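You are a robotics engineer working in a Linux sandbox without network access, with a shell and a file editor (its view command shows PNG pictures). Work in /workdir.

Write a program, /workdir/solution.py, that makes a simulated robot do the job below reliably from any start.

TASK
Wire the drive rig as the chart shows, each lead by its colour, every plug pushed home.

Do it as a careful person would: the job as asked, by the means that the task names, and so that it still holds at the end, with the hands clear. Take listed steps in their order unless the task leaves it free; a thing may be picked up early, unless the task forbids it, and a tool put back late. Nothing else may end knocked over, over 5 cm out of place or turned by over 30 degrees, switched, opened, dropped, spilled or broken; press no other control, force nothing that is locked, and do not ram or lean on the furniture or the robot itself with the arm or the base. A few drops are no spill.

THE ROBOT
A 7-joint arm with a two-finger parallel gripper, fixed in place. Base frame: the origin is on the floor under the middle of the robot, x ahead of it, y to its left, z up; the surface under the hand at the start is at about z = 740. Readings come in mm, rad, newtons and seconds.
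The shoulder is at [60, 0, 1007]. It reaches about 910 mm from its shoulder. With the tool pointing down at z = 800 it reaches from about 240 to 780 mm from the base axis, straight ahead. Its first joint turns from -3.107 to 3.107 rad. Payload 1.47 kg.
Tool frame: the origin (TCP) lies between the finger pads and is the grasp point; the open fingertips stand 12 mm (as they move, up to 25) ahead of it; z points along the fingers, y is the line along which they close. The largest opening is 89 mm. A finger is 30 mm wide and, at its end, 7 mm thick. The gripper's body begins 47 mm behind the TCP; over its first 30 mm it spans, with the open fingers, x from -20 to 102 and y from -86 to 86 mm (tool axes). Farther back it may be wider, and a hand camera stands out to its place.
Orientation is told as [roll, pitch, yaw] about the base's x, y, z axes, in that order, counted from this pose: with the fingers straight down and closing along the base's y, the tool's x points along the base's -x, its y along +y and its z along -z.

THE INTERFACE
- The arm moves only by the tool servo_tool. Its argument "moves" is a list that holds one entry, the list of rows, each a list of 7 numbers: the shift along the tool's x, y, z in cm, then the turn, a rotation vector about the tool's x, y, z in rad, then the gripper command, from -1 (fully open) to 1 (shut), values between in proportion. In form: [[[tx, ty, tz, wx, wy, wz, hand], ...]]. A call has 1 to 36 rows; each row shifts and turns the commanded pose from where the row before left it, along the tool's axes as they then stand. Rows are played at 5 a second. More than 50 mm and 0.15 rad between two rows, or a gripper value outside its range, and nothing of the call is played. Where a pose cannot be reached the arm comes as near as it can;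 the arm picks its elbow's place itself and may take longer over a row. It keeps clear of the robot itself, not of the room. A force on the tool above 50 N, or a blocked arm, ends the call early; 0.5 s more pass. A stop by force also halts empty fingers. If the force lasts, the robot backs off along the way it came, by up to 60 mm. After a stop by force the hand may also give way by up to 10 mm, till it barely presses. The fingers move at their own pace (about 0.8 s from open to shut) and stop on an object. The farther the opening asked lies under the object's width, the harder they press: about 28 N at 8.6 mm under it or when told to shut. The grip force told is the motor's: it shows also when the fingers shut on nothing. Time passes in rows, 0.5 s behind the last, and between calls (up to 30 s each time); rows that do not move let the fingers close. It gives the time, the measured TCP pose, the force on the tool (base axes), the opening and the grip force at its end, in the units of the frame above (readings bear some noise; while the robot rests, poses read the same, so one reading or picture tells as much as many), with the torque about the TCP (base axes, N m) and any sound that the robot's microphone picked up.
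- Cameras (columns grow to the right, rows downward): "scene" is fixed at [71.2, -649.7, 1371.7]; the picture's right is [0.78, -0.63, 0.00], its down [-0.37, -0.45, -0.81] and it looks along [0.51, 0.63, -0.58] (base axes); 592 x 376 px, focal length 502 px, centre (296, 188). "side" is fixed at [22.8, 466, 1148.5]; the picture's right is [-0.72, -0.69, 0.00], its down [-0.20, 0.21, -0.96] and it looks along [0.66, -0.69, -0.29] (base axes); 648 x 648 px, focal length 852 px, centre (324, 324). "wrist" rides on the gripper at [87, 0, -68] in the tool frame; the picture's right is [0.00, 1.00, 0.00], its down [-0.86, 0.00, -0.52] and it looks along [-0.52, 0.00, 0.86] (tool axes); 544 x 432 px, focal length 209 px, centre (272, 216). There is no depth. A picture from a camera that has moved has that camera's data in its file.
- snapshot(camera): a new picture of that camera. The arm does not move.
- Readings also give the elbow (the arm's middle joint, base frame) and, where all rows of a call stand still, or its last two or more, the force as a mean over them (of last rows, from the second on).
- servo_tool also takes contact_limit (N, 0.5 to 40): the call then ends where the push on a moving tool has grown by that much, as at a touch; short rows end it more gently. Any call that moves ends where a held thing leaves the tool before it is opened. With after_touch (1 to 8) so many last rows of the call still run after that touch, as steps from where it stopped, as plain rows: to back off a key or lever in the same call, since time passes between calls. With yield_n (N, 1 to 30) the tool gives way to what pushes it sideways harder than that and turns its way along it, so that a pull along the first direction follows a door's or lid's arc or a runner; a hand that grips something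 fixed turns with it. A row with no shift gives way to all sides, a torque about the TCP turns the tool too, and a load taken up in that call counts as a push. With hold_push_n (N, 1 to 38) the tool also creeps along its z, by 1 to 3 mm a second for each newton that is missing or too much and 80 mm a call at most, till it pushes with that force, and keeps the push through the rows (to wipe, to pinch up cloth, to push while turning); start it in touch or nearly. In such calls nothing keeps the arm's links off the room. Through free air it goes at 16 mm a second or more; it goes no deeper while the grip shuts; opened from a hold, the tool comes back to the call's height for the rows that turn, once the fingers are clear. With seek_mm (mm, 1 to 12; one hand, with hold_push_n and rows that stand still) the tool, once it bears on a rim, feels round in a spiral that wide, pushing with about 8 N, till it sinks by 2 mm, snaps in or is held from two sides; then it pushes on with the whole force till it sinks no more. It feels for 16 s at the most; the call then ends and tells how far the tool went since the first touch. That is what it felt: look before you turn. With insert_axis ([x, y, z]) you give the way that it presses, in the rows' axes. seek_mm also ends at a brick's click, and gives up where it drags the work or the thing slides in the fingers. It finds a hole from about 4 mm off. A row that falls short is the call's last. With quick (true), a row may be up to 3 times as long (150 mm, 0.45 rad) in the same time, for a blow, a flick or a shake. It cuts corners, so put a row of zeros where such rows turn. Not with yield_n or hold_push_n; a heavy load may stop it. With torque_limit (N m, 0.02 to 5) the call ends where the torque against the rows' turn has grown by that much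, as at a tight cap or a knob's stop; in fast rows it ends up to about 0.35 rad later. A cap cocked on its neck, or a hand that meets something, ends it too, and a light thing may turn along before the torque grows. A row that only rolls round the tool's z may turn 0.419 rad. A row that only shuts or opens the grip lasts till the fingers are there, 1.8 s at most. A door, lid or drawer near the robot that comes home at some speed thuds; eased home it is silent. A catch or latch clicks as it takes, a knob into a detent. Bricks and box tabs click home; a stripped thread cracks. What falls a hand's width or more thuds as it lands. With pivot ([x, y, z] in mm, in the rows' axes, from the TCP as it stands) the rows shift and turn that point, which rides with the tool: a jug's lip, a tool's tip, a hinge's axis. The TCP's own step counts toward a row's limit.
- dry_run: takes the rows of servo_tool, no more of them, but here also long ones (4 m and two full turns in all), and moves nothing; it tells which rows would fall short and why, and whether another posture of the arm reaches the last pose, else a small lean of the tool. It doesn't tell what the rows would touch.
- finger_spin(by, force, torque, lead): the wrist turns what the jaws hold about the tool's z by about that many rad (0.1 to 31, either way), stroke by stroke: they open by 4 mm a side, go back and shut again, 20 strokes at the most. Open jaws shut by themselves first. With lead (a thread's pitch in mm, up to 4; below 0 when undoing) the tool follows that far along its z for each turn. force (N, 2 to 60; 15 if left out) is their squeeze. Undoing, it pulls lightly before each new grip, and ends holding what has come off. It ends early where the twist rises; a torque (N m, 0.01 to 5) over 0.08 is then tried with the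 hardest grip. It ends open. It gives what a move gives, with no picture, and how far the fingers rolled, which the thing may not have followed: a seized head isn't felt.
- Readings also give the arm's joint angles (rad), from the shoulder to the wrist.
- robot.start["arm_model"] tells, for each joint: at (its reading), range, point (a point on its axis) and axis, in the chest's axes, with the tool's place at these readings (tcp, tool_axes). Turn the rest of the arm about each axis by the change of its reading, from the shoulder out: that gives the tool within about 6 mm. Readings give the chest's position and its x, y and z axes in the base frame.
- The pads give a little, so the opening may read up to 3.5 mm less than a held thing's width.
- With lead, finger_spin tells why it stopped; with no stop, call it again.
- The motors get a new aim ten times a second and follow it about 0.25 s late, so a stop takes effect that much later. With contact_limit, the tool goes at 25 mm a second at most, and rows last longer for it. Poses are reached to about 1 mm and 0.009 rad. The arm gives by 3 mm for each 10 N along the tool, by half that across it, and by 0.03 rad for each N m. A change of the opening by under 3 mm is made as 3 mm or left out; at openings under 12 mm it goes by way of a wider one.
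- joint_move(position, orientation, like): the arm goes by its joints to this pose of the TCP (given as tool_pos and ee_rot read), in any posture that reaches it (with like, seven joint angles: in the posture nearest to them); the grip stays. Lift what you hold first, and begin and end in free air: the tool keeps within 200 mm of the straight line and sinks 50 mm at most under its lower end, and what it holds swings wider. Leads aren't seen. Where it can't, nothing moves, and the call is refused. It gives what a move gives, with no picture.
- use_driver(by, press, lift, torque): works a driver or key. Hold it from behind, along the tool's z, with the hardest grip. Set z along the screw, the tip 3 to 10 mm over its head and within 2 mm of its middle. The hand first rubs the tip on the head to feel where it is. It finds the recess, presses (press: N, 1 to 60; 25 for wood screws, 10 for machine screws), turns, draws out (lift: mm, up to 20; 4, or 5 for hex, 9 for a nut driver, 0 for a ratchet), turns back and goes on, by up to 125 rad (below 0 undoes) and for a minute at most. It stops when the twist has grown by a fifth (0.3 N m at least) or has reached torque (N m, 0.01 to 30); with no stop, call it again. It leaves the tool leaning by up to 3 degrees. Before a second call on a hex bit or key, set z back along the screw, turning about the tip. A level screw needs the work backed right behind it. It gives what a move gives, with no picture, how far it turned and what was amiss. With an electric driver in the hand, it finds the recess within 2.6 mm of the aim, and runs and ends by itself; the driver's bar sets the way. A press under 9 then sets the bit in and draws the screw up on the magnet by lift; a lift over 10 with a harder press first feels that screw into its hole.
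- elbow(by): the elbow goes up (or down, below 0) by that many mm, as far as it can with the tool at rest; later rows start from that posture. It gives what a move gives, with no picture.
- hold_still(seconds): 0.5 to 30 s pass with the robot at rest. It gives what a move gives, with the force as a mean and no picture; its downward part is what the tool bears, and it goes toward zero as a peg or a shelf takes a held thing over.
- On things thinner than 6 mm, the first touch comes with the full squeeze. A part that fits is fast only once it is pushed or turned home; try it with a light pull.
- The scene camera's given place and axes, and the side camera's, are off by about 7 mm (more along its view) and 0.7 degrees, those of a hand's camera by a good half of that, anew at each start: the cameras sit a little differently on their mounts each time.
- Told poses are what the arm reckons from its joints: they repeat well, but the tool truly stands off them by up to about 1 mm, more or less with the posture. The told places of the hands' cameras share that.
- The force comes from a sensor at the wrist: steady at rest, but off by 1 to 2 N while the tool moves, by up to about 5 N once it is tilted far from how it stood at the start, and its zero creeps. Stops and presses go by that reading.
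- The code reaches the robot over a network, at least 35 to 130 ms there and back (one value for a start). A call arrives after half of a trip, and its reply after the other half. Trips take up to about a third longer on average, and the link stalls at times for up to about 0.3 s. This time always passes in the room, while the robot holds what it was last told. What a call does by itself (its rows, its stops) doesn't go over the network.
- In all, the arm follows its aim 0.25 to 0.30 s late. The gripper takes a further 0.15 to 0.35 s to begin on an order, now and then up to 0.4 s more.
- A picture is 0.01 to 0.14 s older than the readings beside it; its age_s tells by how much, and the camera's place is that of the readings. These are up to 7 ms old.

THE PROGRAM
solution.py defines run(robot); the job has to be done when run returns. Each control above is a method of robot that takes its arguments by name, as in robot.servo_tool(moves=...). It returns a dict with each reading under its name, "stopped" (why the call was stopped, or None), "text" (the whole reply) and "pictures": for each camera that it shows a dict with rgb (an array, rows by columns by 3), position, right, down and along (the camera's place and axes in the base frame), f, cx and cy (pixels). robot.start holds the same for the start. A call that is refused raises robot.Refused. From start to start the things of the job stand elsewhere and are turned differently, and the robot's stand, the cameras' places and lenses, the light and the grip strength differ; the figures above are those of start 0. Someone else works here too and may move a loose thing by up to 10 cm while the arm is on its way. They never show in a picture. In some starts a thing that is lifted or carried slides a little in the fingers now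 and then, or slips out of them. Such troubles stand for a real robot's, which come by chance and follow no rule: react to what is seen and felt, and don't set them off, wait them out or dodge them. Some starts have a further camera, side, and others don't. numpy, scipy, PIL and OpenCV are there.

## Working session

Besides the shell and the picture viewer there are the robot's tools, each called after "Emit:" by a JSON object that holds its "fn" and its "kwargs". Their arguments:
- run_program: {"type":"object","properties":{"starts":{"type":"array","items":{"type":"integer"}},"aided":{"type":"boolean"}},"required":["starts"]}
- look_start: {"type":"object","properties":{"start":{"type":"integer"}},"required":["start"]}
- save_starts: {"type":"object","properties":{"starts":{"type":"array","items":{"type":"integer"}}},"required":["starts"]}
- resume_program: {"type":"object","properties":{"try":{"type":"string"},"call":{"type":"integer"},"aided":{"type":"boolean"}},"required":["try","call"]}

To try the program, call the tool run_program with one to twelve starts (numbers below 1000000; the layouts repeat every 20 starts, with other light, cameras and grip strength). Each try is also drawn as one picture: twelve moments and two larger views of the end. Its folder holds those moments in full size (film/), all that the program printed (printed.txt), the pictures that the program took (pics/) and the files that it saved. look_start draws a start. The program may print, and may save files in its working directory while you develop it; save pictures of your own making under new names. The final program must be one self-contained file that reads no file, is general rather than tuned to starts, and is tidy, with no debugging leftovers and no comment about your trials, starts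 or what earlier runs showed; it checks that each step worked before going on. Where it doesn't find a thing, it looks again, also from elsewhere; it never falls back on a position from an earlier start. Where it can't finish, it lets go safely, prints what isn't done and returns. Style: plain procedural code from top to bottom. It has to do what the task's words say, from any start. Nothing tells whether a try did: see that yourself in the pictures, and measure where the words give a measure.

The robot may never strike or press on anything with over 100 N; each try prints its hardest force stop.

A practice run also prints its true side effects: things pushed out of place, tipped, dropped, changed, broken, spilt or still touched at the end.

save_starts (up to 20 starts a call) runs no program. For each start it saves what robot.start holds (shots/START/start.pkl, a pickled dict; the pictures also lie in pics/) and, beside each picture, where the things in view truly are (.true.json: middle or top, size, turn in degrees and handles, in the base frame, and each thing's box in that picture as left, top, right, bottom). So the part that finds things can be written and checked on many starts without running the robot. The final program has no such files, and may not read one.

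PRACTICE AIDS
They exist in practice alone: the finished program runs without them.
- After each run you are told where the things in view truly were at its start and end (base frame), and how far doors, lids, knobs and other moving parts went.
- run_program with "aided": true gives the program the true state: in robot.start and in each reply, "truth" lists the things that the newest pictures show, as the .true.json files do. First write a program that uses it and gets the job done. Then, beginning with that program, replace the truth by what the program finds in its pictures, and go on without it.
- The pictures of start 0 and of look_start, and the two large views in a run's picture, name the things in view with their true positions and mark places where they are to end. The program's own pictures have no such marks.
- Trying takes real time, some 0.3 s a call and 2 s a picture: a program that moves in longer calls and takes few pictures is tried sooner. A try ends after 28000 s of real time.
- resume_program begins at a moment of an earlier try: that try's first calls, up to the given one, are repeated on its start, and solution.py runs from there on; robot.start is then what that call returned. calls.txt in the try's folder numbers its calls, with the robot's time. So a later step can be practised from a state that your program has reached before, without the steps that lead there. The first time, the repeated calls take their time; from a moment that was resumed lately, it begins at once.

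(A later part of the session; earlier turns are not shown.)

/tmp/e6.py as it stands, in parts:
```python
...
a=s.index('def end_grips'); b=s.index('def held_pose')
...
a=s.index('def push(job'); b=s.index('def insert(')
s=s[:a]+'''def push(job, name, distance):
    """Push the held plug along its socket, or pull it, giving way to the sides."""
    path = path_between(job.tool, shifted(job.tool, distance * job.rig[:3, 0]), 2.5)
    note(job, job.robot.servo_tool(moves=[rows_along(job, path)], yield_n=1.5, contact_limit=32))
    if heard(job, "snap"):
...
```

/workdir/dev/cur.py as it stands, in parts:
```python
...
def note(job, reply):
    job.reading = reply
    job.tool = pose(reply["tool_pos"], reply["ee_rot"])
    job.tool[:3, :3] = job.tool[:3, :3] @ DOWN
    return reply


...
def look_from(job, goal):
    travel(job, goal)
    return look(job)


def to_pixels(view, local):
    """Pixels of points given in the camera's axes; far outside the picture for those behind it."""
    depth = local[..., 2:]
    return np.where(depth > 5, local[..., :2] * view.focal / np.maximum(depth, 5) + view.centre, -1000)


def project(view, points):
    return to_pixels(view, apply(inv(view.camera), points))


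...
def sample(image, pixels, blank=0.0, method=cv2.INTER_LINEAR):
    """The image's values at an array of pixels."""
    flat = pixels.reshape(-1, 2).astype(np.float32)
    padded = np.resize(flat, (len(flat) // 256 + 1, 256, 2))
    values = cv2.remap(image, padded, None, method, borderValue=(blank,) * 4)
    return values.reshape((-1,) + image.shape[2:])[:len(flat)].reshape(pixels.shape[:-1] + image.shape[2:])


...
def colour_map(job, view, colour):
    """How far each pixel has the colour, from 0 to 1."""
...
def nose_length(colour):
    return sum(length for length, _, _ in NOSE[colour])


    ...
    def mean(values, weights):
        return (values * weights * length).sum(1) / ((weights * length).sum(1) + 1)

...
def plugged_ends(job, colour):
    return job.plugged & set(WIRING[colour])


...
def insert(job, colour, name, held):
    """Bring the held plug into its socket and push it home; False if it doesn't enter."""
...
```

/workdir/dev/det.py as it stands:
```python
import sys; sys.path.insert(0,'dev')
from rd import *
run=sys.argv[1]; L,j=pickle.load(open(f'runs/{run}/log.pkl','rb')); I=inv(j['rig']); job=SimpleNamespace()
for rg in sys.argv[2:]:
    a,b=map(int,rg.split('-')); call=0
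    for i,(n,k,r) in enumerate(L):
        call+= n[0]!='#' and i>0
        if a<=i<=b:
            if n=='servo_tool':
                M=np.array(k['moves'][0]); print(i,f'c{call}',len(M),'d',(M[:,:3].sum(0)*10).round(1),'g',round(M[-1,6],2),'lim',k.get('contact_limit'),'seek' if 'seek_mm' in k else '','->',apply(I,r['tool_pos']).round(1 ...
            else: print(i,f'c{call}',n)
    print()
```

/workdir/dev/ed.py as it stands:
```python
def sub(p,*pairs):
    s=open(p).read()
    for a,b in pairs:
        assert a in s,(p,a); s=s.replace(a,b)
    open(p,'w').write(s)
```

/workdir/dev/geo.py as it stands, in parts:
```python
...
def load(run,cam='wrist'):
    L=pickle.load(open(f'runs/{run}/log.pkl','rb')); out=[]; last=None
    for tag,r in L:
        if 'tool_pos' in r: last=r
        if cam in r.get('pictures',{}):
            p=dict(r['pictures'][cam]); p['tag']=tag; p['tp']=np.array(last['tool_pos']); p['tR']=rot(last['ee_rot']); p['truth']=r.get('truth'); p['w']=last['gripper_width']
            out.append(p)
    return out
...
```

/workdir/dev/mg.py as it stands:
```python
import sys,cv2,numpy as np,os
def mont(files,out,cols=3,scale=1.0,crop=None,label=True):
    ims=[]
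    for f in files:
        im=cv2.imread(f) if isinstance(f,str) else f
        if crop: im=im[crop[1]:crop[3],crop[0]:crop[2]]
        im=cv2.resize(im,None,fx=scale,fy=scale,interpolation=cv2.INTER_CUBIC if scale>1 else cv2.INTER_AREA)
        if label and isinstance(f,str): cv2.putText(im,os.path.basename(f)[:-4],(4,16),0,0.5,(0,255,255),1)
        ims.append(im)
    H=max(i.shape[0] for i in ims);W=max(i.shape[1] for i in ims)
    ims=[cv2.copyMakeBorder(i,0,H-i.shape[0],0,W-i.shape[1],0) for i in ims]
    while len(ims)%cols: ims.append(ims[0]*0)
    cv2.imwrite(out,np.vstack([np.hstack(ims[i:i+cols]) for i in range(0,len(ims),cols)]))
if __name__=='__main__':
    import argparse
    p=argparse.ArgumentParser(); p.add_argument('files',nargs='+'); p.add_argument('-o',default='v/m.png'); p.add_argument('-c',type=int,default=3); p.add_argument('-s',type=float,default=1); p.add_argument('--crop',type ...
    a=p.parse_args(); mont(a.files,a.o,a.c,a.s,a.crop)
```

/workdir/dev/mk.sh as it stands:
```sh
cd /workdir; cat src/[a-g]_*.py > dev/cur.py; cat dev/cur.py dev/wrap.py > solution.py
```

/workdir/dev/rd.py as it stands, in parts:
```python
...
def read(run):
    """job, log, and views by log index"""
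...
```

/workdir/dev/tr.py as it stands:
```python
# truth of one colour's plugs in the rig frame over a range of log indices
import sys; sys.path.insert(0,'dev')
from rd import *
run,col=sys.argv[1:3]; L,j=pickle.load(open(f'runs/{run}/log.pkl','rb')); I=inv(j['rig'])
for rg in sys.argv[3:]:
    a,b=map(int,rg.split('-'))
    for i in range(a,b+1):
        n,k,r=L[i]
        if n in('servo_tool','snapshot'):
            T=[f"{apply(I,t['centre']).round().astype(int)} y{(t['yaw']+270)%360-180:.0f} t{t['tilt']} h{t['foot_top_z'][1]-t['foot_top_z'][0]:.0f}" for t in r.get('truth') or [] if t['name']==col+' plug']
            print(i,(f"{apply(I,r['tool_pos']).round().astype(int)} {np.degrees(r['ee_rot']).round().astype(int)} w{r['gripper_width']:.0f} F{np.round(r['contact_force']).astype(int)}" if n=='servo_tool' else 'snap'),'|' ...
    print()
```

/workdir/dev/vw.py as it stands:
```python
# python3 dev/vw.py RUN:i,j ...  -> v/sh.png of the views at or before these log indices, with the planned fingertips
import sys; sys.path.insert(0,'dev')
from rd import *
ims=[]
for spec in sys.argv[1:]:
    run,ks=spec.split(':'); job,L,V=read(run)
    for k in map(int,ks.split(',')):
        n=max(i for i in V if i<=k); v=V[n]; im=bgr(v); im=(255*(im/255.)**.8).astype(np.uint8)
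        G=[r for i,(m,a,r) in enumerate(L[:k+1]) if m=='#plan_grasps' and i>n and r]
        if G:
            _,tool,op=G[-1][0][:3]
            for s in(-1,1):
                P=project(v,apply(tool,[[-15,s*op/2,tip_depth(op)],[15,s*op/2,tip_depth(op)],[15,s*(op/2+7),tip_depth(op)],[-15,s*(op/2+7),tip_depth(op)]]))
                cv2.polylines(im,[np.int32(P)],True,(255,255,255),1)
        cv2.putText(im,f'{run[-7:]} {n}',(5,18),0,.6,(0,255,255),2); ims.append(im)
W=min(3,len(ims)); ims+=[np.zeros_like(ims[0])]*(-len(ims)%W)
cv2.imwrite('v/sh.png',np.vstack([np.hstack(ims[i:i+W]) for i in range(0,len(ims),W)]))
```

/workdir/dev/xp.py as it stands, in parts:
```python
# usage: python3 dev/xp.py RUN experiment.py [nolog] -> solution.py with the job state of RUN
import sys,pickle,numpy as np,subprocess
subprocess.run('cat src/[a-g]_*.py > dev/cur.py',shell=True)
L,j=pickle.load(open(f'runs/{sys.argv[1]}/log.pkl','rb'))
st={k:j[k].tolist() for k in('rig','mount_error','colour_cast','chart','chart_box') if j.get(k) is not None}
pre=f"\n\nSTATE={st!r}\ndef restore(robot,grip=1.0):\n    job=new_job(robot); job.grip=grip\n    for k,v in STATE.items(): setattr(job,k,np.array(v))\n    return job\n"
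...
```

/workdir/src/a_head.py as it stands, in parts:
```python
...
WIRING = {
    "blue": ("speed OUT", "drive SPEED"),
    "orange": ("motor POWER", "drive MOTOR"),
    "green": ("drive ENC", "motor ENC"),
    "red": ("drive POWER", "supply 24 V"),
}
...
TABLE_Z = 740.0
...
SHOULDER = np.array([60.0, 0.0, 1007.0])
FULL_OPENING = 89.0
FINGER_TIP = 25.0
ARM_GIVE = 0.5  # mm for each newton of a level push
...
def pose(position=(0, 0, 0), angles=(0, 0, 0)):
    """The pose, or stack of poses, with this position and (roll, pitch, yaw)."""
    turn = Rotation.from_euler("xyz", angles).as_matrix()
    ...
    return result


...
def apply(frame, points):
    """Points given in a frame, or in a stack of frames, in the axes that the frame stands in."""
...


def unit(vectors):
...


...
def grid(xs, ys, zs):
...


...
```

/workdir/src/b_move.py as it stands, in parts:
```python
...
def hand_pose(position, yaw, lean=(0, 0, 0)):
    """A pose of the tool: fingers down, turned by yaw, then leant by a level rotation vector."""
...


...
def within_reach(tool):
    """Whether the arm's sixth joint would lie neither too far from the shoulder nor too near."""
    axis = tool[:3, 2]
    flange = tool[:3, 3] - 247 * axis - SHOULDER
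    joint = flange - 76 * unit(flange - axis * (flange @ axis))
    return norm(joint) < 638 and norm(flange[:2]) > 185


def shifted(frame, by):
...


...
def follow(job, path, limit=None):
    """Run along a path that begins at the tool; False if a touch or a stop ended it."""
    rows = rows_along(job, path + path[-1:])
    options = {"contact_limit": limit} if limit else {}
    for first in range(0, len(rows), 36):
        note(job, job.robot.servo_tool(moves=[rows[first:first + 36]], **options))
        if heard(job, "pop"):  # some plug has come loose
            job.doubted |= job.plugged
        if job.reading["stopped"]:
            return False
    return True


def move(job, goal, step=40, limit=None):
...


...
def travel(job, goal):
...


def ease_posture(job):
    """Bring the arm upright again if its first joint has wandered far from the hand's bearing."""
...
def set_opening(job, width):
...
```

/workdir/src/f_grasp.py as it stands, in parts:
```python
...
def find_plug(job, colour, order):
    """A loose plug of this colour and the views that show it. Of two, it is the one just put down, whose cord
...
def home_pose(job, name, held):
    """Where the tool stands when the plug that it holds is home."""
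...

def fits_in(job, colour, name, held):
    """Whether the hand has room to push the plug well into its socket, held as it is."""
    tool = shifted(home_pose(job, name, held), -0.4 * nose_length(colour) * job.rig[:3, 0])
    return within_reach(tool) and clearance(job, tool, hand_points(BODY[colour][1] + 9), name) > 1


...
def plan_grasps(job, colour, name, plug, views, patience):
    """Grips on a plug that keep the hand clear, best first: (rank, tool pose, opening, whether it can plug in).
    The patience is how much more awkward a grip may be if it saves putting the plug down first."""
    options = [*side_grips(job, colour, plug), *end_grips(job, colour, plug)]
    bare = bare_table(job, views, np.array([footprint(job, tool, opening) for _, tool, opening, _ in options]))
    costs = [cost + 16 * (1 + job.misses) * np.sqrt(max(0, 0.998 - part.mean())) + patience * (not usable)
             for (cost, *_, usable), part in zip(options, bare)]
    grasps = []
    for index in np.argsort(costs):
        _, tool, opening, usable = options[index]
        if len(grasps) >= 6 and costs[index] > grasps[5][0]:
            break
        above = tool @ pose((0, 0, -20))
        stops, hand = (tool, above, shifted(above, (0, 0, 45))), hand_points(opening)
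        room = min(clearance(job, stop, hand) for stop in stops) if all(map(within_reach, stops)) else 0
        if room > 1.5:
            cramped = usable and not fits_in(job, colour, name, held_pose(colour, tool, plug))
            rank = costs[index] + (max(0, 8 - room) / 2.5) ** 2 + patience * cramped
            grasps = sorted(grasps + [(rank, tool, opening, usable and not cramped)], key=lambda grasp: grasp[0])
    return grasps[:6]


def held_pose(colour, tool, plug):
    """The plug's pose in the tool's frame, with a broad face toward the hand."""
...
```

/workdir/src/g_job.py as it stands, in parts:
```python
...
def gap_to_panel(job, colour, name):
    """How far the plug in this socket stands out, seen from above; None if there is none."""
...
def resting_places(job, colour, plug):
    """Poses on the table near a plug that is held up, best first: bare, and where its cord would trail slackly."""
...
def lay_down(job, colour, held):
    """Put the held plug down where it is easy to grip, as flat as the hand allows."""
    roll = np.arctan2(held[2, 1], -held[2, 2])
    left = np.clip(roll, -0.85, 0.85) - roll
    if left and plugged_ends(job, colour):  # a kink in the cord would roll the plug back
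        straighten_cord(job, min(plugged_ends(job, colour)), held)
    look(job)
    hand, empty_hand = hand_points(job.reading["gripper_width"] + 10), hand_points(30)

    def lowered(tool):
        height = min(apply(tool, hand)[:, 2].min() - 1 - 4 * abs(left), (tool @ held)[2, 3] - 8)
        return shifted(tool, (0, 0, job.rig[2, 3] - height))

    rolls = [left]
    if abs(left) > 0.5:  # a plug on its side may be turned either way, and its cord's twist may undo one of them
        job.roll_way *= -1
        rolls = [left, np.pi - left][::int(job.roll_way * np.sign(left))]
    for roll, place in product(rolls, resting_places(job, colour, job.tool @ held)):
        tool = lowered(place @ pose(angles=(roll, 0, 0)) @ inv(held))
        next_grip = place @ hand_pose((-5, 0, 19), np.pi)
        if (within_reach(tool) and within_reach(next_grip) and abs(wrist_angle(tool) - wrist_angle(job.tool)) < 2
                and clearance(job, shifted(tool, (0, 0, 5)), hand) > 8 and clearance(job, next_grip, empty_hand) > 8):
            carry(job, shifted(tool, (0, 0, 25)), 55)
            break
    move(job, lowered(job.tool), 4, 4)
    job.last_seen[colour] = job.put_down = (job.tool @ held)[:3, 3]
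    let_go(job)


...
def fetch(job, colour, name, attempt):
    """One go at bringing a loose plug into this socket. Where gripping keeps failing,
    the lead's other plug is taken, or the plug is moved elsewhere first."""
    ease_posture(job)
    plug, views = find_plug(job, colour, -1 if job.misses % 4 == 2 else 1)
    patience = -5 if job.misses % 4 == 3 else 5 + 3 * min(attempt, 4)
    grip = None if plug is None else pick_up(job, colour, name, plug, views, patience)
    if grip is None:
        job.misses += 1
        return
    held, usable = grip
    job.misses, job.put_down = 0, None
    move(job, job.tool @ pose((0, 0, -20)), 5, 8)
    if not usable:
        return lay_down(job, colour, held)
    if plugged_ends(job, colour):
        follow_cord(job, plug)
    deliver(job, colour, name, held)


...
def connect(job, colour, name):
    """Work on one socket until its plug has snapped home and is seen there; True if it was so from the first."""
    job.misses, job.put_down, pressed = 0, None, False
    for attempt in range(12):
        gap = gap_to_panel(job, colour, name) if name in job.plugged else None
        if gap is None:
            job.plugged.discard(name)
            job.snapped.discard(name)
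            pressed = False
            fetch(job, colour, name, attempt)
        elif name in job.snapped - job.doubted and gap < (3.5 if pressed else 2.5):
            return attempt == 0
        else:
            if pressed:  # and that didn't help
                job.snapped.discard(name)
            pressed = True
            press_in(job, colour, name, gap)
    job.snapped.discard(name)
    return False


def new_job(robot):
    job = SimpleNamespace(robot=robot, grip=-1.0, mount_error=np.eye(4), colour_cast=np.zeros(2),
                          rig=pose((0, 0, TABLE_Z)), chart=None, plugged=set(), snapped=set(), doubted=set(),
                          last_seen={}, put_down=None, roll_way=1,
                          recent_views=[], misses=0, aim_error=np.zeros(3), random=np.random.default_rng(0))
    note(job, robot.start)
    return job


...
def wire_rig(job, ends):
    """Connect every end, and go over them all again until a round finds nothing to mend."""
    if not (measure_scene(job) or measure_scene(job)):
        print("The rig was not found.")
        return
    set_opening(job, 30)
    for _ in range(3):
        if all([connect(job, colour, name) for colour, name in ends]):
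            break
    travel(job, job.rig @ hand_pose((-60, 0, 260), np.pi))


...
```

```bash
cd /workdir && python3 - <<'E'
import sys; sys.path.insert(0,'dev')
from rd import *
out=[]
for run in ('022_start42','022_start33','015_start29','022_start31'):
    job,L,V=read(run)
    ks=sorted(V)[-8:]
    # top-down rectification at table height, base frame
    xs,ys=np.arange(380,20,-1.0),np.arange(330,-400,-1.0)
    P=np.stack([*np.meshgrid(xs,ys,indexing='ij'),np.full((len(xs),len(ys)),742.)],-1)
    v=V[ks[4]]
    im=sample(v.rgb,project(v,P))[...,::-1]; im=np.ascontiguousarray((255*(im/255)**0.7).astype(np.uint8))
    for x in (100,150,200): cv2.line(im,(0,380-x),(12,380-x),(0,255,255)); cv2.putText(im,str(x),(14,384-x),0,0.4,(0,255,255))
    for y in range(-300,301,100): cv2.putText(im,'|%d'%y,(330-y,355),0,0.4,(0,255,255))
    out.append(im)
    print(run,[ (t['name'][:5],t['corners']) for t in v.truth if 'green rig' in t['name']])
cv2.imwrite('v/a.png',np.vstack([np.hstack(out[:2]),np.hstack(out[2:])]))
E
```

```text
022_start42 [('green', [[326.0, -206.0, 782.0], [326.0, -67.0, 782.0], [182.0, -95.0, 749.0], [177.0, -180.0, 747.0]])]
022_start33 [('green', [[326.0, -306.0, 781.0], [325.0, -167.0, 782.0], [164.0, -253.0, 738.0], [185.0, -318.0, 744.0]])]
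015_start29 [('green', [[326.0, -67.0, 782.0], [305.0, -68.0, 780.0], [204.0, -257.0, 777.0], [213.0, -262.0, 795.0]])]
022_start31 [('green', [[326.0, -356.0, 782.0], [326.0, -217.0, 782.0], [168.0, -342.0, 738.0], [204.0, -392.0, 752.0]])]
```

View /workdir/v/a.png

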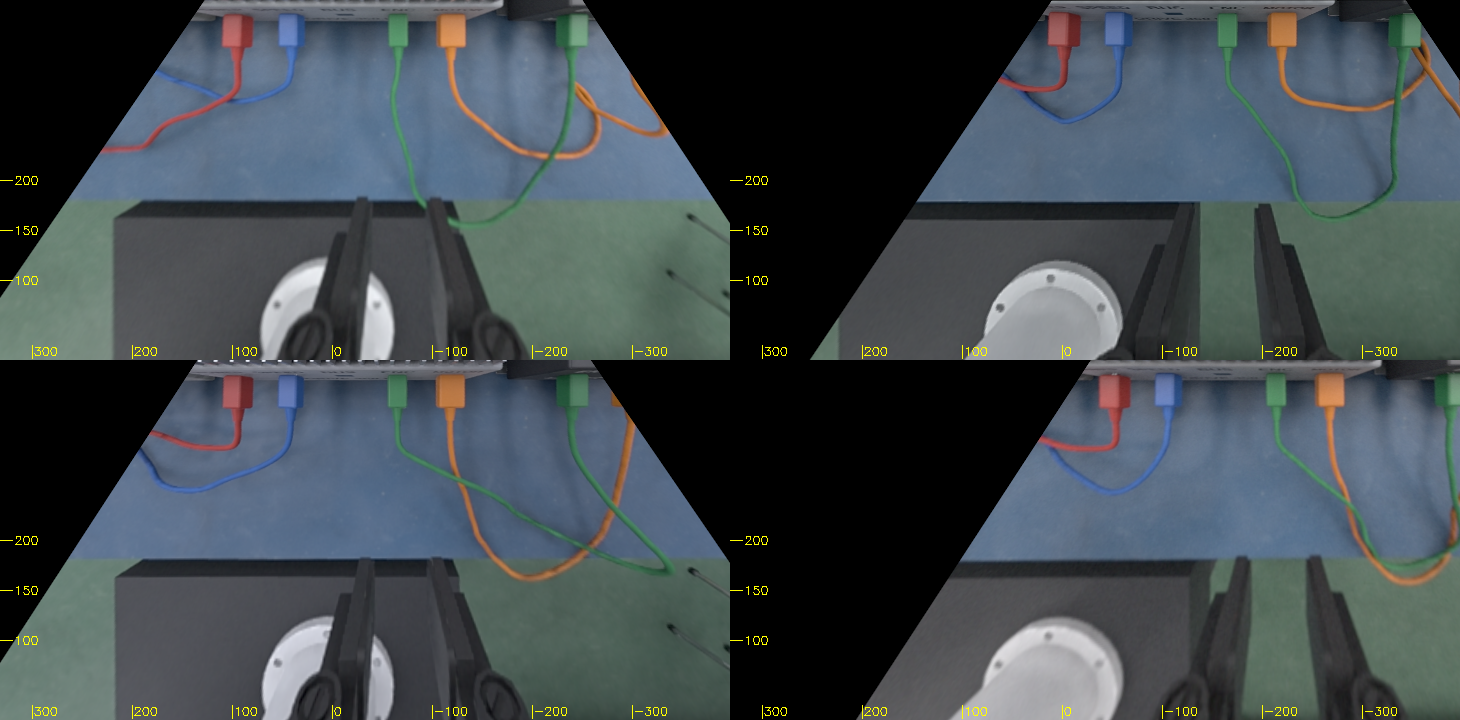

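```bash
cd /workdir && python3 dev/det.py 022_start42 263-271 660-669 726-732 | grep -v '#\|dry_run' | cut -c1-215; python3 dev/det.py 022_start59 48-55 | cut -c1-160
```

```text
265 c169 2 d [0.6 0.1 0.5] g -0.15 lim None  -> [133.1 -92.7  76.6] [  -9.3  -13.8 -132.9] F [-0.7, 0.0, 0.1] w 50.8 t 429.0  
266 c170 4 d [ 6.4  3.9 23.8] g -0.15 lim 6  -> [133.9 -91.6  51.8] [  -9.5  -13.3 -132.4] F [-0.7, 0.0, 0.1] w 50.8 t 430.8  
267 c171 7 d [-0.8  0.2 20.3] g -0.15 lim 5  -> [128.4 -93.9  32.1] [  -9.5  -13.3 -132.9] F [-0.6, 0.0, 0.3] w 50.8 t 432.8  
268 c172 2 d [0. 0. 0.] g 1.0 lim None  -> [128.6 -93.8  33.3] [  -9.4  -13.4 -133. ] F [-0.3, 1.3, 2.5] w 0.0 t 434.6  
269 c173 2 d [0. 0. 0.] g 0.44 lim None  -> [128.5 -94.2  32.4] [  -9.4  -13.4 -133. ] F [-0.6, 0.0, 0.0] w 24.8 t 436.0  
270 c174 4 d [ -1.5  -0.  -30. ] g 0.44 lim None  -> [135.3 -93.2  61. ] [  -9.4  -13.4 -133. ] F [-0.7, 0.0, 0.0] w 24.8 t 437.4  

660 c426 5 d [ -0.   0. -20.] g 1.0 lim 8  -> [-108.7  316.3   52.2] [  29.7  -10.8 -105.3] F [-1.0, -0.1, -0.7] w 15.2 t 1153.0  
662 c427 36 d [-231.7  202.5   23.3] g 1.0 lim 7  -> [-90.9 125.8  94.1] [  22.6   10.9 -130.6] F [-0.1, -0.1, -0.1] w 14.9 t 1163.2  
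663 c428 23 d [-33.  193.6   3.3] g 1.0 lim 7  -> [-85.1 115.8  97. ] [  21.5   11.6 -132.8] F [-0.4, -0.1, -0.3] w 14.9 t 1164.4  
665 c429 snapshot
666 c430 6 d [-2.4 -6.2 39.4] g 1.0 lim 7  -> [-83.6 117.1  94.6] [  18.1   12.2 -132.8] F [-0.3, -0.1, -0.1] w 14.9 t 1165.7  
668 c431 17 d [-13.  -18.7  57.2] g 1.0 lim 4  -> [-82.2 117.9  87.5] [  18.2   11.9 -132.9] F [-0.4, -0.2, 0.0] w 14.9 t 1166.9  
669 c432 2 d [0. 0. 0.] g 0.44 lim None  -> [-82.2 118.   87.5] [  18.2   11.9 -132.9] F [-0.3, -0.2, -0.1] w 24.8 t 1168.1  

727 c467 36 d [-128.2  272.7  -18.3] g 1.0 lim 7  -> [-79.6 107.7  94.2] [  43.2    1.5 -120.7] F [-1.4, -0.1, -1.0] w 15.5 t 1241.9  
728 c468 3 d [-5.   3.6  8.6] g 1.0 lim 7  -> [-79.  106.4  93.2] [  43.2    1.6 -120.7] F [-1.5, 0.0, -1.0] w 15.5 t 1242.9  
730 c469 snapshot
731 c470 12 d [-47.5  -0.2  18.3] g 1.0 lim 7  -> [-79.  106.4  93.3] [  43.2    1.5 -120.7] F [-1.5, 0.0, -1.0] w 15.5 t 1244.2  

48 c34 #pick_up
49 c35 6 d [ -0.   0. -20.] g 1.0 lim 8  -> [-66.9  22.2  50.6] [ -9.3 -11.9  81.4] F [-0.2, 0.4, 0.1] w 16.0 t 93.9  
50 c36 36 d [-189.6 -170.6   10.9] g 1.0 lim 7  -> [-48.8 306.6  90.2] [  -9.8  -10.2 -178.4] F [-0.1, -0.2, 0.1] w 15.7 t 108.2  
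51 c36 #carry
52 c37 snapshot
53 c37 #fit_held_plug
54 c38 snapshot
55 c39 9 d [  0.5 -59.1  41.3] g 1.0 lim 7  -> [-63.3 369.9  57.5] [  -3.9  -12.3 -165.5] F [-0.1, -0.3, 0.2] w 15.7 t 114.0  
```

```bash
cd /workdir && python3 - <<'E'
import pickle
L,j=pickle.load(open('runs/022_start42/log.pkl','rb'))
for i in (662,663,668,727,728): print(i,L[i][2]['text'].split('joint angles')[1][:520].replace('\n',' | ').replace('chest','').replace('  ',' '))
import glob,re,collections
C=collections.Counter()
for f in sorted(glob.glob('runs/01[45]*/log.pkl')+glob.glob('runs/022*/log.pkl')):
    L,j=pickle.load(open(f,'rb'))
    for i,(n,a,r) in enumerate(L):
        if n=='servo_tool' and re.search('short|near as|out of reach',r['text']): C[f[5:16]]+=1
print(dict(C))
E
python3 dev/tr.py 022_start42 green 266-269 | cut -c1-110; python3 dev/vw.py 022_start42:260 >/dev/null
```

```text
662 : [1.468, -1.356, -0.942, 3.161, -1.375, 1.447, 0.738] | elbow: [73.9, -283.1, 1100.0] | out of reach, approached as far as the arm can: row 25 (row 25: joint 4 at its end (1 is at the shoulder); short by 5.0 mm and 0.017 rad) | joints allow a turn about the tool's z of: [2.269, -3.84] | position: [0.2, 0.1, 1007.0] | axes: [[1.0, 0.0, -0.0001], [0.0, 1.0, 0.0], [0.0001, 0.0, 1.0]]
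663 : [1.639, -1.831, -1.148, 3.157, -1.573, 1.948, 0.735] | elbow: [128.1, -285.1, 953.0] | out of reach, approached as far as the arm can: row 2 (row 2: joint 4 at its end (1 is at the shoulder); short by 8.0 mm and 0.017 rad) | joints allow a turn about the tool's z of: [2.269, -3.665] | position: [0.1, 0.1, 1007.0] | axes: [[1.0, 0.0, 0.0], [0.0, 1.0, 0.0], [0.0, 0.0, 1.0]]
668 : [1.491, -1.705, -1.194, 3.161, -1.571, 1.735, 0.665] | elbow: [85.0, -295.8, 986.9] | out of reach, approached as far as the arm can: row 3 (row 3: joint 4 at its end (1 is at the shoulder); short by 5.0 mm and 0.0 rad) | joints allow a turn about the tool's z of: [2.269, -3.665] | position: [0.1, 0.1, 1007.0] | axes: [[1.0, 0.0, 0.0], [0.0, 1.0, 0.0], [0.0, 0.0, 1.0]]
727 : [1.398, -0.817, -0.515, 3.161, -1.278, 1.223, 0.808] | elbow: [54.0, -184.0, 1241.0] | out of reach, approached as far as the arm can: row 6 (row 6: joint 4 at its end (1 is at the shoulder); short by 5.0 mm and 0.017 rad) | joints allow a turn about the tool's z of: [2.269, -3.84] | position: [0.1, 0.1, 1007.0] | axes: [[1.0, 0.0, 0.0], [0.0, 1.0, 0.0], [0.0, 0.0, 1.0]]
728 : [1.421, -0.829, -0.55, 3.161, -1.299, 1.244, 0.815] | elbow: [58.8, -188.1, 1238.0] | out of reach, approached as far as the arm can: row 1 (row 1: the arm would meet the robot's body; short by 4.0 mm and 0.0 rad) | joints allow a turn about the tool's z of: [2.269, -3.84] | position: [0.1, 0.1, 1007.0] | axes: [[1.0, 0.0, 0.0], [0.0, 1.0, 0.0], [0.0, 0.0, 1.0]]
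{'014_start13': 1, '014_start19': 1, '022_start31': 1, '022_start33': 1, '022_start42': 10, '022_start49': 3}
266 [134 -92  52] [ -10  -13 -132] w51 F[-1  0  0] | [ 111 -111    7] y123 t90 h14 ; [151 -85   7] y123 t90 h1
267 [128 -94  32] [ -10  -13 -133] w51 F[-1  0  0] | [ 111 -111    7] y123 t90 h14 ; [151 -85   7] y123 t90 h1
268 [129 -94  33] [  -9  -13 -133] w0 F[0 1 2] | [ 109 -114    7] y119 t90 h14 ; [151 -84   7] y122 t90 h14 
269 [129 -94  32] [  -9  -13 -133] w25 F[-1  0  0] | [ 109 -114    7] y120 t90 h14 ; [151 -84   7] y122 t90 h1
```

```bash
cd /workdir && python3 - <<'E'
import sys; sys.path.insert(0,'dev')
from rd import *
import re
rows=[];job=SimpleNamespace()
for f in sorted(glob.glob('runs/01[45]*/log.pkl')+glob.glob('runs/022*/log.pkl')):
    L,j=pickle.load(open(f,'rb'))
    for i,(n,a,r) in enumerate(L):
        if n=='servo_tool':
            note(job,r); t=job.tool; axis=t[:3,2]; fl=t[:3,3]-247*axis-SHOULDER; jo=fl-76*unit(fl-axis*(fl@axis))
            m=re.search(r'\(row \d+: (.*?); short by ([\d.]+)',r['text'])
            rows.append((norm(jo),norm(fl[:2]),norm(fl),r['joint angles'][3],bool(m)))
            if m: print(f[5:16],i,round(norm(jo)),round(norm(fl[:2])),m.group(1)[:30],m.group(2),apply(inv(j['rig']),t[:3,3]).round())
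R=np.array(rows); ok=R[R[:,4]==0]; o=ok[np.argsort(ok[:,0])]
print(o[[0,3,10,30,60,100,200,400]].round(2))
E
```

```text
014_start13 212 129 188 the arm would meet the robot's 19.0 [-260.  -57.   95.]
014_start19 781 649 709 the arm is stretched 19.0 [157. -22. 141.]
022_start31 84 144 125 the arm would meet the robot's 18.0 [-174.  211.  159.]
022_start33 209 132 187 the arm would meet the robot's 12.0 [-262.  -55.  100.]
022_start42 662 102 169 joint 4 at its end (1 is at th 5.0 [-91. 126.  94.]
022_start42 663 100 166 joint 4 at its end (1 is at th 8.0 [-85. 116.  97.]
022_start42 666 100 166 joint 4 at its end (1 is at th 5.0 [-84. 117.  95.]
022_start42 668 100 169 joint 4 at its end (1 is at th 5.0 [-82. 118.  88.]
022_start42 727 105 180 joint 4 at its end (1 is at th 5.0 [-80. 108.  94.]
022_start42 728 104 179 the arm would meet the robot's 4.0 [-79. 106.  93.]
022_start42 731 104 180 joint 4 at its end (1 is at th 5.0 [-79. 106.  93.]
022_start42 903 226 257 the arm would meet the robot's 8.0 [-75. 172. 160.]
022_start42 907 226 257 the arm would meet the robot's 36.0 [-75. 172. 160.]
022_start42 935 203 241 the arm would meet the robot's 9.0 [-110.  171.  139.]
022_start49 407 226 254 the arm would meet the robot's 21.0 [-90. 172. 160.]
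022_start49 411 226 254 the arm would meet the robot's 34.0 [-90. 173. 160.]
022_start49 439 202 242 the arm would meet the robot's 6.0 [-109.  171.  136.]
[[100.27 168.76 176.12   3.16   0.  ]
 [109.29 185.03 185.15   3.12   0.  ]
 [111.53 185.07 185.24   3.16   0.  ]
 [115.92 187.63 191.68   3.11   0.  ]
 [126.16 197.7  201.4    3.16   0.  ]
 [134.33 210.11 210.24   3.14   0.  ]
 [144.73 216.63 217.26   3.09   0.  ]
 [164.86 236.66 240.55   3.03   0.  ]]
```

```bash
cd /workdir && python3 - <<'E'
import sys; sys.path.insert(0,'dev')
from rd import *
for run,ks in (('022_start42',(898,899,900,901,902,903,907,935)),('022_start49',(402,403,404,405,407,411,439)),('022_start31',(84,))):
    L,j=pickle.load(open(f'runs/{run}/log.pkl','rb'))
    for k in ks:
        n,a,r=L[k]
        print(k,n,(apply(inv(j['rig']),r['tool_pos']).round(),np.round(r['joint angles'],1),np.round(r['elbow'])) if n=='servo_tool' else '')
E
```

```text
898 #push_home 
899 #insert 
900 servo_tool (array([-22., 172.,  59.]), array([ 2.6,  0.7, -1.7,  2.8,  1. ,  0.6, -0.1]), array([ -64.,  145., 1236.]))
901 servo_tool (array([-29., 174.,  89.]), array([ 2.7,  0.8, -1.9,  2.8,  0.9,  0.8, -0.1]), array([-100.,  135., 1218.]))
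902 #deliver 
903 servo_tool (array([-75., 172., 160.]), array([ 3.1,  0.9, -2.4,  2.8,  0.5,  1.1,  0.2]), array([-140.,   51., 1221.]))
907 servo_tool (array([-75., 172., 160.]), array([ 3.1,  0.9, -2.4,  2.8,  0.5,  1.1,  0.2]), array([-140.,   52., 1221.]))
935 servo_tool (array([-110.,  171.,  139.]), array([ 2.3,  2. , -2.1,  2.8,  1.2,  2.1, -0.5]), array([-94., 238., 917.]))
402 #push_home 
403 #insert 
404 servo_tool (array([-22., 173.,  59.]), array([ 2.6,  0.5, -1.8,  2.8,  0.8,  0.6,  0. ]), array([ -27.,  118., 1266.]))
405 servo_tool (array([-27., 175.,  88.]), array([ 2.7,  0.7, -2. ,  2.8,  0.8,  0.7,  0. ]), array([ -66.,  116., 1250.]))
407 servo_tool (array([-90., 172., 160.]), array([ 3.1,  0.9, -2.4,  2.8,  0.6,  1.1,  0.2]), array([-143.,   50., 1219.]))
411 servo_tool (array([-90., 173., 160.]), array([ 3.1,  0.9, -2.4,  2.8,  0.6,  1.1,  0.2]), array([-143.,   51., 1219.]))
439 servo_tool (array([-109.,  171.,  136.]), array([ 2.3,  2. , -2.1,  2.8,  1.2,  2.1, -0.5]), array([-95., 237., 917.]))
84 servo_tool (array([-174.,  211.,  159.]), array([ 0.1, -1.6, -0.1,  3.1,  0.1,  1.6, -0.5]), array([-231.,  -33., 1059.]))
```

```bash
cd /workdir && cat > /tmp/e.py <<'E'
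import sys; sys.path.insert(0,'dev')
from ed import sub
sub('src/b_move.py',
('''False if a touch or a stop ended it."""''','''False if a touch, a stop or the arm's reach ended it."""'''),
('''        if job.reading["stopped"]:
            return False''','''        if job.reading["stopped"] or "short by" in job.reading["text"]:
            return False'''),
('return norm(joint) < 638 and norm(flange[:2]) > 185','return 115 < norm(joint) < 638 and norm(flange[:2]) > 185'))
sub('src/f_grasp.py',
('''def fits_in(job, colour, name, held):
    """Whether the hand has room to push the plug well into its socket, held as it is."""
    tool = shifted(home_pose(job, name, held), -0.4 * nose_length(colour) * job.rig[:3, 0])''',
'''def fits_in(job, colour, name, held, part=0.45):
    """Whether the hand has room to push this part of the plug's nose into its socket, held as it is."""
    tool = shifted(home_pose(job, name, held), (part - 1) * nose_length(colour) * job.rig[:3, 0])'''),
('held_pose(colour, tool, plug))\n            rank','held_pose(colour, tool, plug), 0.6)\n            rank'))
sub('src/g_job.py',
('''    left = np.clip(roll, -0.85, 0.85) - roll
    if left and plugged_ends(job, colour):  # a kink in the cord would roll the plug back
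''','''    on_side = abs(roll) > 1
    left = 0.85 * np.sign(roll) - roll if on_side else -roll / 2
    if on_side and plugged_ends(job, colour):  # a kink in the cord would roll the plug back
'''),
('''.min() - 1 - 4 * abs(left), (tool @ held)[2, 3] - 8)''','''.min() - 1 - 3 * on_side, (tool @ held)[2, 3] - 8)'''),
('''    if abs(left) > 0.5:  # a plug on its side may be turned either way, and its cord's twist may undo one of them''',
 '''    if abs(left) > 0.55:  # it may be turned either way, and its cord's twist may undo one of them'''),
('''    for roll, place in product(rolls, resting_places(job, colour, job.tool @ held)):
        tool = lowered(place @ pose(angles=(roll, 0, 0)) @ inv(held))''',
'''    for angle, place in product(rolls + [-roll], resting_places(job, colour, job.tool @ held)):
        tool = lowered(place @ pose(angles=(angle, 0, 0)) @ inv(held))'''),
('''    ease_posture(job)
    plug, views = find_plug(job, colour, -1 if job.misses % 4 == 2 else 1)''',
'''    plug, views = find_plug(job, colour, -1 if job.misses % 4 == 2 or not job.misses and attempt % 4 == 3 else 1)'''),
('''Where gripping keeps failing,''','''Where that keeps failing,'''),
('''        gap = gap_to_panel(job, colour, name) if''','''        ease_posture(job)
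        gap = gap_to_panel(job, colour, name) if'''),
('''def new_job(robot):''','''def tidy_cords(job):
    """Draw any loop of cord that reaches over to the robot's stand aside with the fingertips."""
    if job.rig[0, 3] > 400:
        return
    edge = grid(np.arange(135, 171), np.arange(-160, 241), [TABLE_Z + 3])
    for colour in WIRING:
        for _ in range(3):
            view = look_from(job, hand_pose((290, 40, TABLE_Z + 260), np.pi, (0, -0.35, 0)))
            over = edge[sample(colour_map(job, view, colour), project(view, edge)) > 0.5]
            if len(over) < 40:
                break
            y = np.median(over[:, 1])
            inside = hand_pose((225, y, TABLE_Z + FINGER_TIP + 3), np.pi / 2, (0, 0.25, 0))
            set_opening(job, 0)
            if travel(job, shifted(inside, (0, 0, 50))):
                move(job, inside, 5, 3)
                move(job, shifted(job.tool, (30, 140 * np.sign(y), 0)), 6, 3)
                move(job, shifted(job.tool, (0, 0, 60)), 10)
            set_opening(job, 30)


def new_job(robot):'''),
('''            break
    travel(job, job.rig @ hand_pose((-60''','''            break
        tidy_cords(job)
    travel(job, job.rig @ hand_pose((-60'''))
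E
python3 /tmp/e.py; sed -n '/^def lay_down/,/^def deliver/p' src/g_job.py; python3 - <<'E'
import sys; sys.path.insert(0,'/workdir/dev')
from rd import *
job,L,V=read('022_start42'); print([ (i,l[0]) for i,l in enumerate(L) if l[0]=='#connect'], sum(l[0][0]!='#' for l in L[1:]))
for lean,x,yaw in ((-0.35,290,np.pi),(0,290,np.pi),(0,260,np.pi),(0.3,260,np.pi),(0,300,0)):
    t=hand_pose((x,40,TABLE_Z+260),yaw,(0,lean,0)); print(lean,x,within_reach(t),to_pixels(job.lens,apply(inv(t@job.lens.mount),grid([135,171],[-160,40,240],[743]))).round().tolist())
E
```

```text
def lay_down(job, colour, held):
    """Put the held plug down where it is easy to grip, as flat as the hand allows."""
    roll = np.arctan2(held[2, 1], -held[2, 2])
    on_side = abs(roll) > 1
    left = 0.85 * np.sign(roll) - roll if on_side else -roll / 2
    if on_side and plugged_ends(job, colour):  # a kink in the cord would roll the plug back
        straighten_cord(job, min(plugged_ends(job, colour)), held)
    look(job)
    hand, empty_hand = hand_points(job.reading["gripper_width"] + 10), hand_points(30)

    def lowered(tool):
        height = min(apply(tool, hand)[:, 2].min() - 1 - 3 * on_side, (tool @ held)[2, 3] - 8)
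        return shifted(tool, (0, 0, job.rig[2, 3] - height))

    rolls = [left]
    if abs(left) > 0.55:  # it may be turned either way, and its cord's twist may undo one of them
        job.roll_way *= -1
        rolls = [left, np.pi - left][::int(job.roll_way * np.sign(left))]
    for angle, place in product(rolls + [-roll], resting_places(job, colour, job.tool @ held)):
        tool = lowered(place @ pose(angles=(angle, 0, 0)) @ inv(held))
        next_grip = place @ hand_pose((-5, 0, 19), np.pi)
        if (within_reach(tool) and within_reach(next_grip) and abs(wrist_angle(tool) - wrist_angle(job.tool)) < 2
                and clearance(job, shifted(tool, (0, 0, 5)), hand) > 8 and clearance(job, next_grip, empty_hand) > 8):
            carry(job, shifted(tool, (0, 0, 25)), 55)
            break
    move(job, lowered(job.tool), 4, 4)
    job.last_seen[colour] = job.put_down = (job.tool @ held)[:3, 3]
    let_go(job)


def deliver(job, colour, name, held):
[(101, '#connect'), (152, '#connect'), (199, '#connect'), (245, '#connect'), (555, '#connect'), (786, '#connect'), (861, '#connect'), (906, '#connect'), (910, '#connect'), (914, '#connect'), (918, '#connect'), (922, '#connect'), (926, '#connect'), (930, '#connect'), (934, '#connect'), (938, '#connect')] 593
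-0.35 290 False [[382.0, 292.0], [273.0, 292.0], [165.0, 292.0], [384.0, 273.0], [273.0, 274.0], [163.0, 274.0]]
0 290 True [[377.0, 235.0], [273.0, 235.0], [169.0, 235.0], [382.0, 219.0], [273.0, 219.0], [164.0, 220.0]]
0 260 True [[381.0, 222.0], [273.0, 222.0], [165.0, 222.0], [386.0, 205.0], [273.0, 205.0], [160.0, 205.0]]
0.3 260 True [[387.0, 175.0], [273.0, 175.0], [159.0, 176.0], [395.0, 157.0], [273.0, 157.0], [150.0, 158.0]]
0 300 True [[98.0, 9.0], [273.0, 9.0], [448.0, 8.0], [111.0, 49.0], [273.0, 48.0], [435.0, 48.0]]
```

```bash
cd /workdir && cat > /tmp/e.py <<'E'
import sys,re; sys.path.insert(0,'dev')
from ed import sub
s=open('src/g_job.py').read()
a,b=s.index('def tidy_cords'),s.index('def new_job')
s=s[:a]+'''def tidy_cords(job):
    """Draw any loop of cord that reaches over to the robot's stand aside with the fingertips."""
    edge = grid(np.arange(STAND_FRONT - 25, STAND_FRONT + 8), np.arange(*STAND_SIDES), [TABLE_Z + 3])
    for _ in range(4):
        view = look_from(job, hand_pose((260, np.mean(STAND_SIDES), TABLE_Z + 200), np.pi, (0, 0.3, 0)))
        cords = np.max([colour_map(job, view, colour) for colour in WIRING], 0)
        ys = edge[sample(cords, project(view, edge)) > 0.7, 1]
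        if len(ys) < 40:
            return
        y = np.median(ys)
        inside = hand_pose((STAND_FRONT + 60, y, TABLE_Z + FINGER_TIP + 3), np.pi / 2, (0, 0.25, 0))
        set_opening(job, 0)
        if travel(job, shifted(inside, (0, 0, 50))):
            move(job, inside, 5, 3)
            move(job, shifted(job.tool, (30, np.copysign(140, y - np.mean(STAND_SIDES)), 0)), 6, 3)
            move(job, shifted(job.tool, (0, 0, 60)), 10)
        set_opening(job, 30)


'''+s[b:]
open('src/g_job.py','w').write(s)
sub('src/a_head.py',('FULL_OPENING = 89.0\n','STAND_FRONT, STAND_SIDES = 163.0, (-140.0, 220.0)\nFULL_OPENING = 89.0\n'))
E
python3 /tmp/e.py; sh dev/mk.sh; python3 - <<'E'
import sys; sys.path.insert(0,'/workdir/dev')
from rd import *
edge = grid(np.arange(STAND_FRONT - 25, STAND_FRONT + 8), np.arange(*STAND_SIDES), [TABLE_Z + 3])
for run in sorted(glob.glob('runs/022*')+glob.glob('runs/015*')):
    job,L,V=read(run[5:]); v=V[sorted(V)[-4]]
    if job.rig[0,3]>470: continue
    print(run[5:],job.rig[:2,3].round(),[int((sample(colour_map(job,v,c),project(v,edge))>.7).sum()) for c in WIRING],[int((sample(colour_map(job,v,c),project(v,edge+[-30,-300,0]))>.7).sum()) for c in ('green',)])
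E
cat > dev/x3.py <<'E'
def run(robot):
    job=restore(robot,-0.33); job.plugged=set(sum(WIRING.values(),()))
    tidy_cords(job); print(job.doubted)
    travel(job, job.rig @ hand_pose((-60, 0, 260), np.pi))
E
python3 dev/xp.py 022_start42 dev/x3.py
```

```text
015_start15 [459. -26.] [0, 0, 0, 0] [0]
015_start21 [ 460. -126.] [0, 0, 0, 0] [0]
015_start26 [ 409. -124.] [0, 0, 0, 0] [0]
015_start27 [ 409. -226.] [0, 0, 0, 0] [0]
015_start29 [360. -25.] [0, 0, 0, 0] [0]
015_start36 [ 409. -125.] [0, 0, 0, 0] [0]
022_start31 [ 360. -175.] [0, 0, 0, 0] [0]
022_start32 [ 410. -126.] [0, 0, 0, 0] [0]
022_start33 [ 359. -126.] [0, 0, 0, 0] [11]
022_start34 [ 409. -175.] [0, 0, 0, 0] [0]
022_start35 [458. -26.] [0, 0, 0, 0] [0]
022_start38 [ 459. -226.] [0, 0, 0, 0] [0]
022_start42 [359. -25.] [0, 0, 209, 0] [3]
022_start49 [361. -25.] [0, 0, 0, 0] [7]
```

Emit:
{"fn": "resume_program", "kwargs": {"try": "022_start42", "call": 592, "aided": true}}

```text
start 42: the program ran to its end; ended at 1568 s after 19 calls; force stops 0; side effects: none; picture: runs/023_start42/film.png
truly, at the start (base frame, mm): blue rig lead middle [315.0, 202.0, 743.0]; blue plug middle [282.0, 81.0, 747.0], turned 176.0 degrees; blue plug middle [330.0, 78.0, 747.0], turned 176.0 degrees; red rig lead middle [514.0, 158.0, 743.0]; red plug middle [460.0, 47.0, 747.0], turned 165.0 degrees; red plug middle [507.0, 35.0, 747.0], turned 165.0 degrees; green rig lead middle [557.0, -226.0, 743.0]; green plug middle [470.0, -136.0, 747.0], turned 33.0 degrees; green plug middle [510.0, -110.0, 747.0], turned 33.0 degrees; orange rig lead middle [247.0, -162.0, 743.0]; orange plug middle [242.0, -37.0, 747.0], turned -9.0 degrees; orange plug middle [290.0, -44.0, 747.0], turned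 -9.0 degrees; wiring chart middle [711.0, -103.0, 873.0], turned -88.0 degrees
truly, at the end (base frame, mm): blue rig lead middle [293.0, 173.0, 763.0]; blue plug middle [348.0, 17.0, 782.0], turned 90.0 degrees; blue plug middle [348.0, 285.0, 782.0], turned -89.0 degrees; red rig lead middle [267.0, 166.0, 772.0]; red plug middle [346.0, 60.0, 782.0], turned -92.0 degrees; red plug middle [347.0, 146.0, 782.0], turned -90.0 degrees; green rig lead middle [233.0, -153.0, 764.0]; green plug middle [347.0, -207.0, 783.0], turned 94.0 degrees; green plug middle [348.0, -67.0, 782.0], turned 91.0 degrees; orange rig lead middle [273.0, -215.0, 763.0]; orange plug middle [348.0, -109.0, 782.0], turned -89.0 degrees; orange plug middle [348.0, -254.0, 783.0], turned -90.0 degrees; wiring chart middle [711.0, -103.0, 873.0], turned -88.0 degrees
set()
cpu 3 calls 20 pics 3
```

```bash
cd /workdir; python3 dev/det.py 023_start42 1-30 | grep -v '#' | cut -c1-190; python3 - <<'E'
import cv2,glob,numpy as np
F=sorted(glob.glob('/workdir/runs/023_start42/pics/*wrist.png'))[-3:]
cv2.imwrite('/workdir/v/a.png',np.hstack([cv2.imread(f)[:260] for f in F]))
E
```

```text
1 c1 5 d [  6.7 106.9 -61.7] g -0.33 lim None  -> [-98.9  64.2 199.6] [  -0.3  -17.2 -179.9] F [-0.6, 0.0, 0.2] w 58.7 t 1523.6  
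2 c2 snapshot
3 c3 2 d [0. 0. 0.] g 1.0 lim None  -> [-98.8  64.6 199.6] [  -0.2  -17.2 -179.9] F [-0.7, -0.1, 0.2] w 0.0 t 1525.6  
4 c4 16 d [ 78.8 104.  127.8] g 1.0 lim None  -> [-136.1  -97.1   77.5] [14.3  0.3 90.3] F [-0.5, -0.1, 0.3] w 0.0 t 1529.4  
5 c5 11 d [ -0.8 -12.2  48.3] g 1.0 lim 3  -> [-135.2  -95.5   28.4] [14.1 -0.2 89.8] F [-0.4, -0.1, 0.3] w 0.0 t 1532.3  
6 c6 25 d [139.9 -29.4  -7.8] g 1.0 lim 3  -> [-111.3 -207.1   27.7] [14.  -0.2 89.8] F [-0.7, -0.1, 0.9] w 0.0 t 1537.8 stopped in row 21: the force on the tool changed by as much as was as
7 c7 7 d [ -0.2  14.5 -58.2] g 1.0 lim None  -> [-112.3 -207.3   87.2] [14.4 -0.4 89.8] F [-0.3, 0.4, -0.2] w 0.0 t 1539.8  
8 c8 2 d [0. 0. 0.] g 0.33 lim None  -> [-112.4 -207.3   87.2] [14.4 -0.4 89.8] F [-0.8, -0.1, 0.2] w 30.0 t 1541.4  
9 c9 15 d [-183.9 -144.7 -111.2] g 0.33 lim None  -> [-99.2  65.3 199.6] [   0.2  -17.1 -179.8] F [-0.7, 0.0, 0.1] w 30.0 t 1545.0  
10 c10 snapshot
11 c11 2 d [0. 0. 0.] g 1.0 lim None  -> [-99.1  65.2 199.6] [   0.2  -17.1 -179.8] F [-0.7, 0.0, 0.1] w 0.0 t 1546.8  
12 c12 16 d [ 83.8 109.6 128.3] g 1.0 lim None  -> [-137.1 -104.3   77.3] [14.3  0.1 89.6] F [-0.6, 0.1, 0.3] w 0.0 t 1550.6  
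13 c13 11 d [  0.1 -13.1  47.8] g 1.0 lim 3  -> [-136.5 -103.8   27.4] [14.3  0.1 90.1] F [-0.5, 0.0, 0.1] w 0.0 t 1553.4  
14 c14 25 d [140.1 -28.8  -7.1] g 1.0 lim 3  -> [-110.3 -224.5   27.9] [14.3  0.1 90.1] F [-0.6, 0.4, 0.5] w 0.0 t 1559.3 stopped in row 23: the force on the tool changed by as much as was a
15 c15 7 d [  0.1  14.8 -58.1] g 1.0 lim None  -> [-110.2 -224.9   86.4] [14.3  0.1 90.1] F [-0.1, 0.8, -0.6] w 0.0 t 1561.3  
16 c16 2 d [0. 0. 0.] g 0.33 lim None  -> [-110.2 -224.7   87.3] [14.3  0.1 90.1] F [-0.7, 0.1, 0.0] w 29.7 t 1562.7  
17 c17 15 d [-195.9 -154.1 -112. ] g 0.33 lim None  -> [-100.    63.8  201.5] [  -0.4  -17.1 -179.6] F [-0.7, -0.2, 0.0] w 30.0 t 1566.3  
18 c18 snapshot
19 c19 4 d [ 27.3  63.7 -65.2] g 0.33 lim None  -> [-59.8  -0.5 260.1] [  0.1  -0.2 179.9] F [-0.3, -0.1, 0.1] w 30.0 t 1567.8  
```

View /workdir/v/a.png

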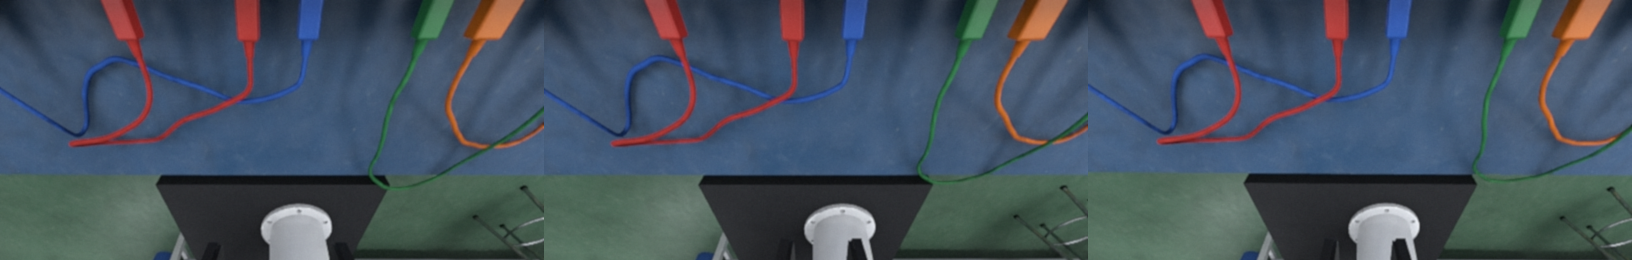

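```bash
cd /workdir && cat > /tmp/e.py <<'E'
import sys,re; sys.path.insert(0,'dev')
from ed import sub
sub('src/g_job.py',('(30, np.copysign(140, y - np.mean(STAND_SIDES)), 0)), 6, 3)','(20, np.copysign(125, y - np.mean(STAND_SIDES)), 0)), 4, 2)'))
E
python3 /tmp/e.py; sh dev/mk.sh; awk 'length>120' dev/cur.py; python3 - <<'E'
import ast,re,collections
s=open('/workdir/dev/cur.py').read(); t=ast.parse(s)
names=collections.Counter(n.id for n in ast.walk(t) if isinstance(n,ast.Name) and isinstance(n.ctx,ast.Load))
tops=[n.name for n in t.body if isinstance(n,ast.FunctionDef)]+[x.id for n in t.body if isinstance(n,ast.Assign) for g in n.targets for x in ast.walk(g) if isinstance(x,ast.Name)]
print('unused',[n for n in tops if not names[n]])
import builtins
defined=set(tops)|set(dir(builtins))|{a.asname or a.name for n in t.body if isinstance(n,(ast.Import,ast.ImportFrom)) for a in n.names}
for f in t.body:
    if isinstance(f,ast.FunctionDef):
        loc={n.id for n in ast.walk(f) if isinstance(n,ast.Name) and isinstance(n.ctx,ast.Store)}|{a.arg for a in ast.walk(f) if isinstance(a,ast.arg)}|{n.name for n in ast.walk(f) if isinstance(n,(ast.FunctionDef,ast.ExceptHandler))}
        used={n.id for n in ast.walk(f) if isinstance(n,ast.Name) and isinstance(n.ctx,ast.Load)}
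        if used-loc-defined or loc-used-{'_',f.name}: print(f.name,'undefined',used-loc-defined,'unused',loc-used-{'_',f.name})
E
```

```text
unused ['pose_numbers', 'run']
```

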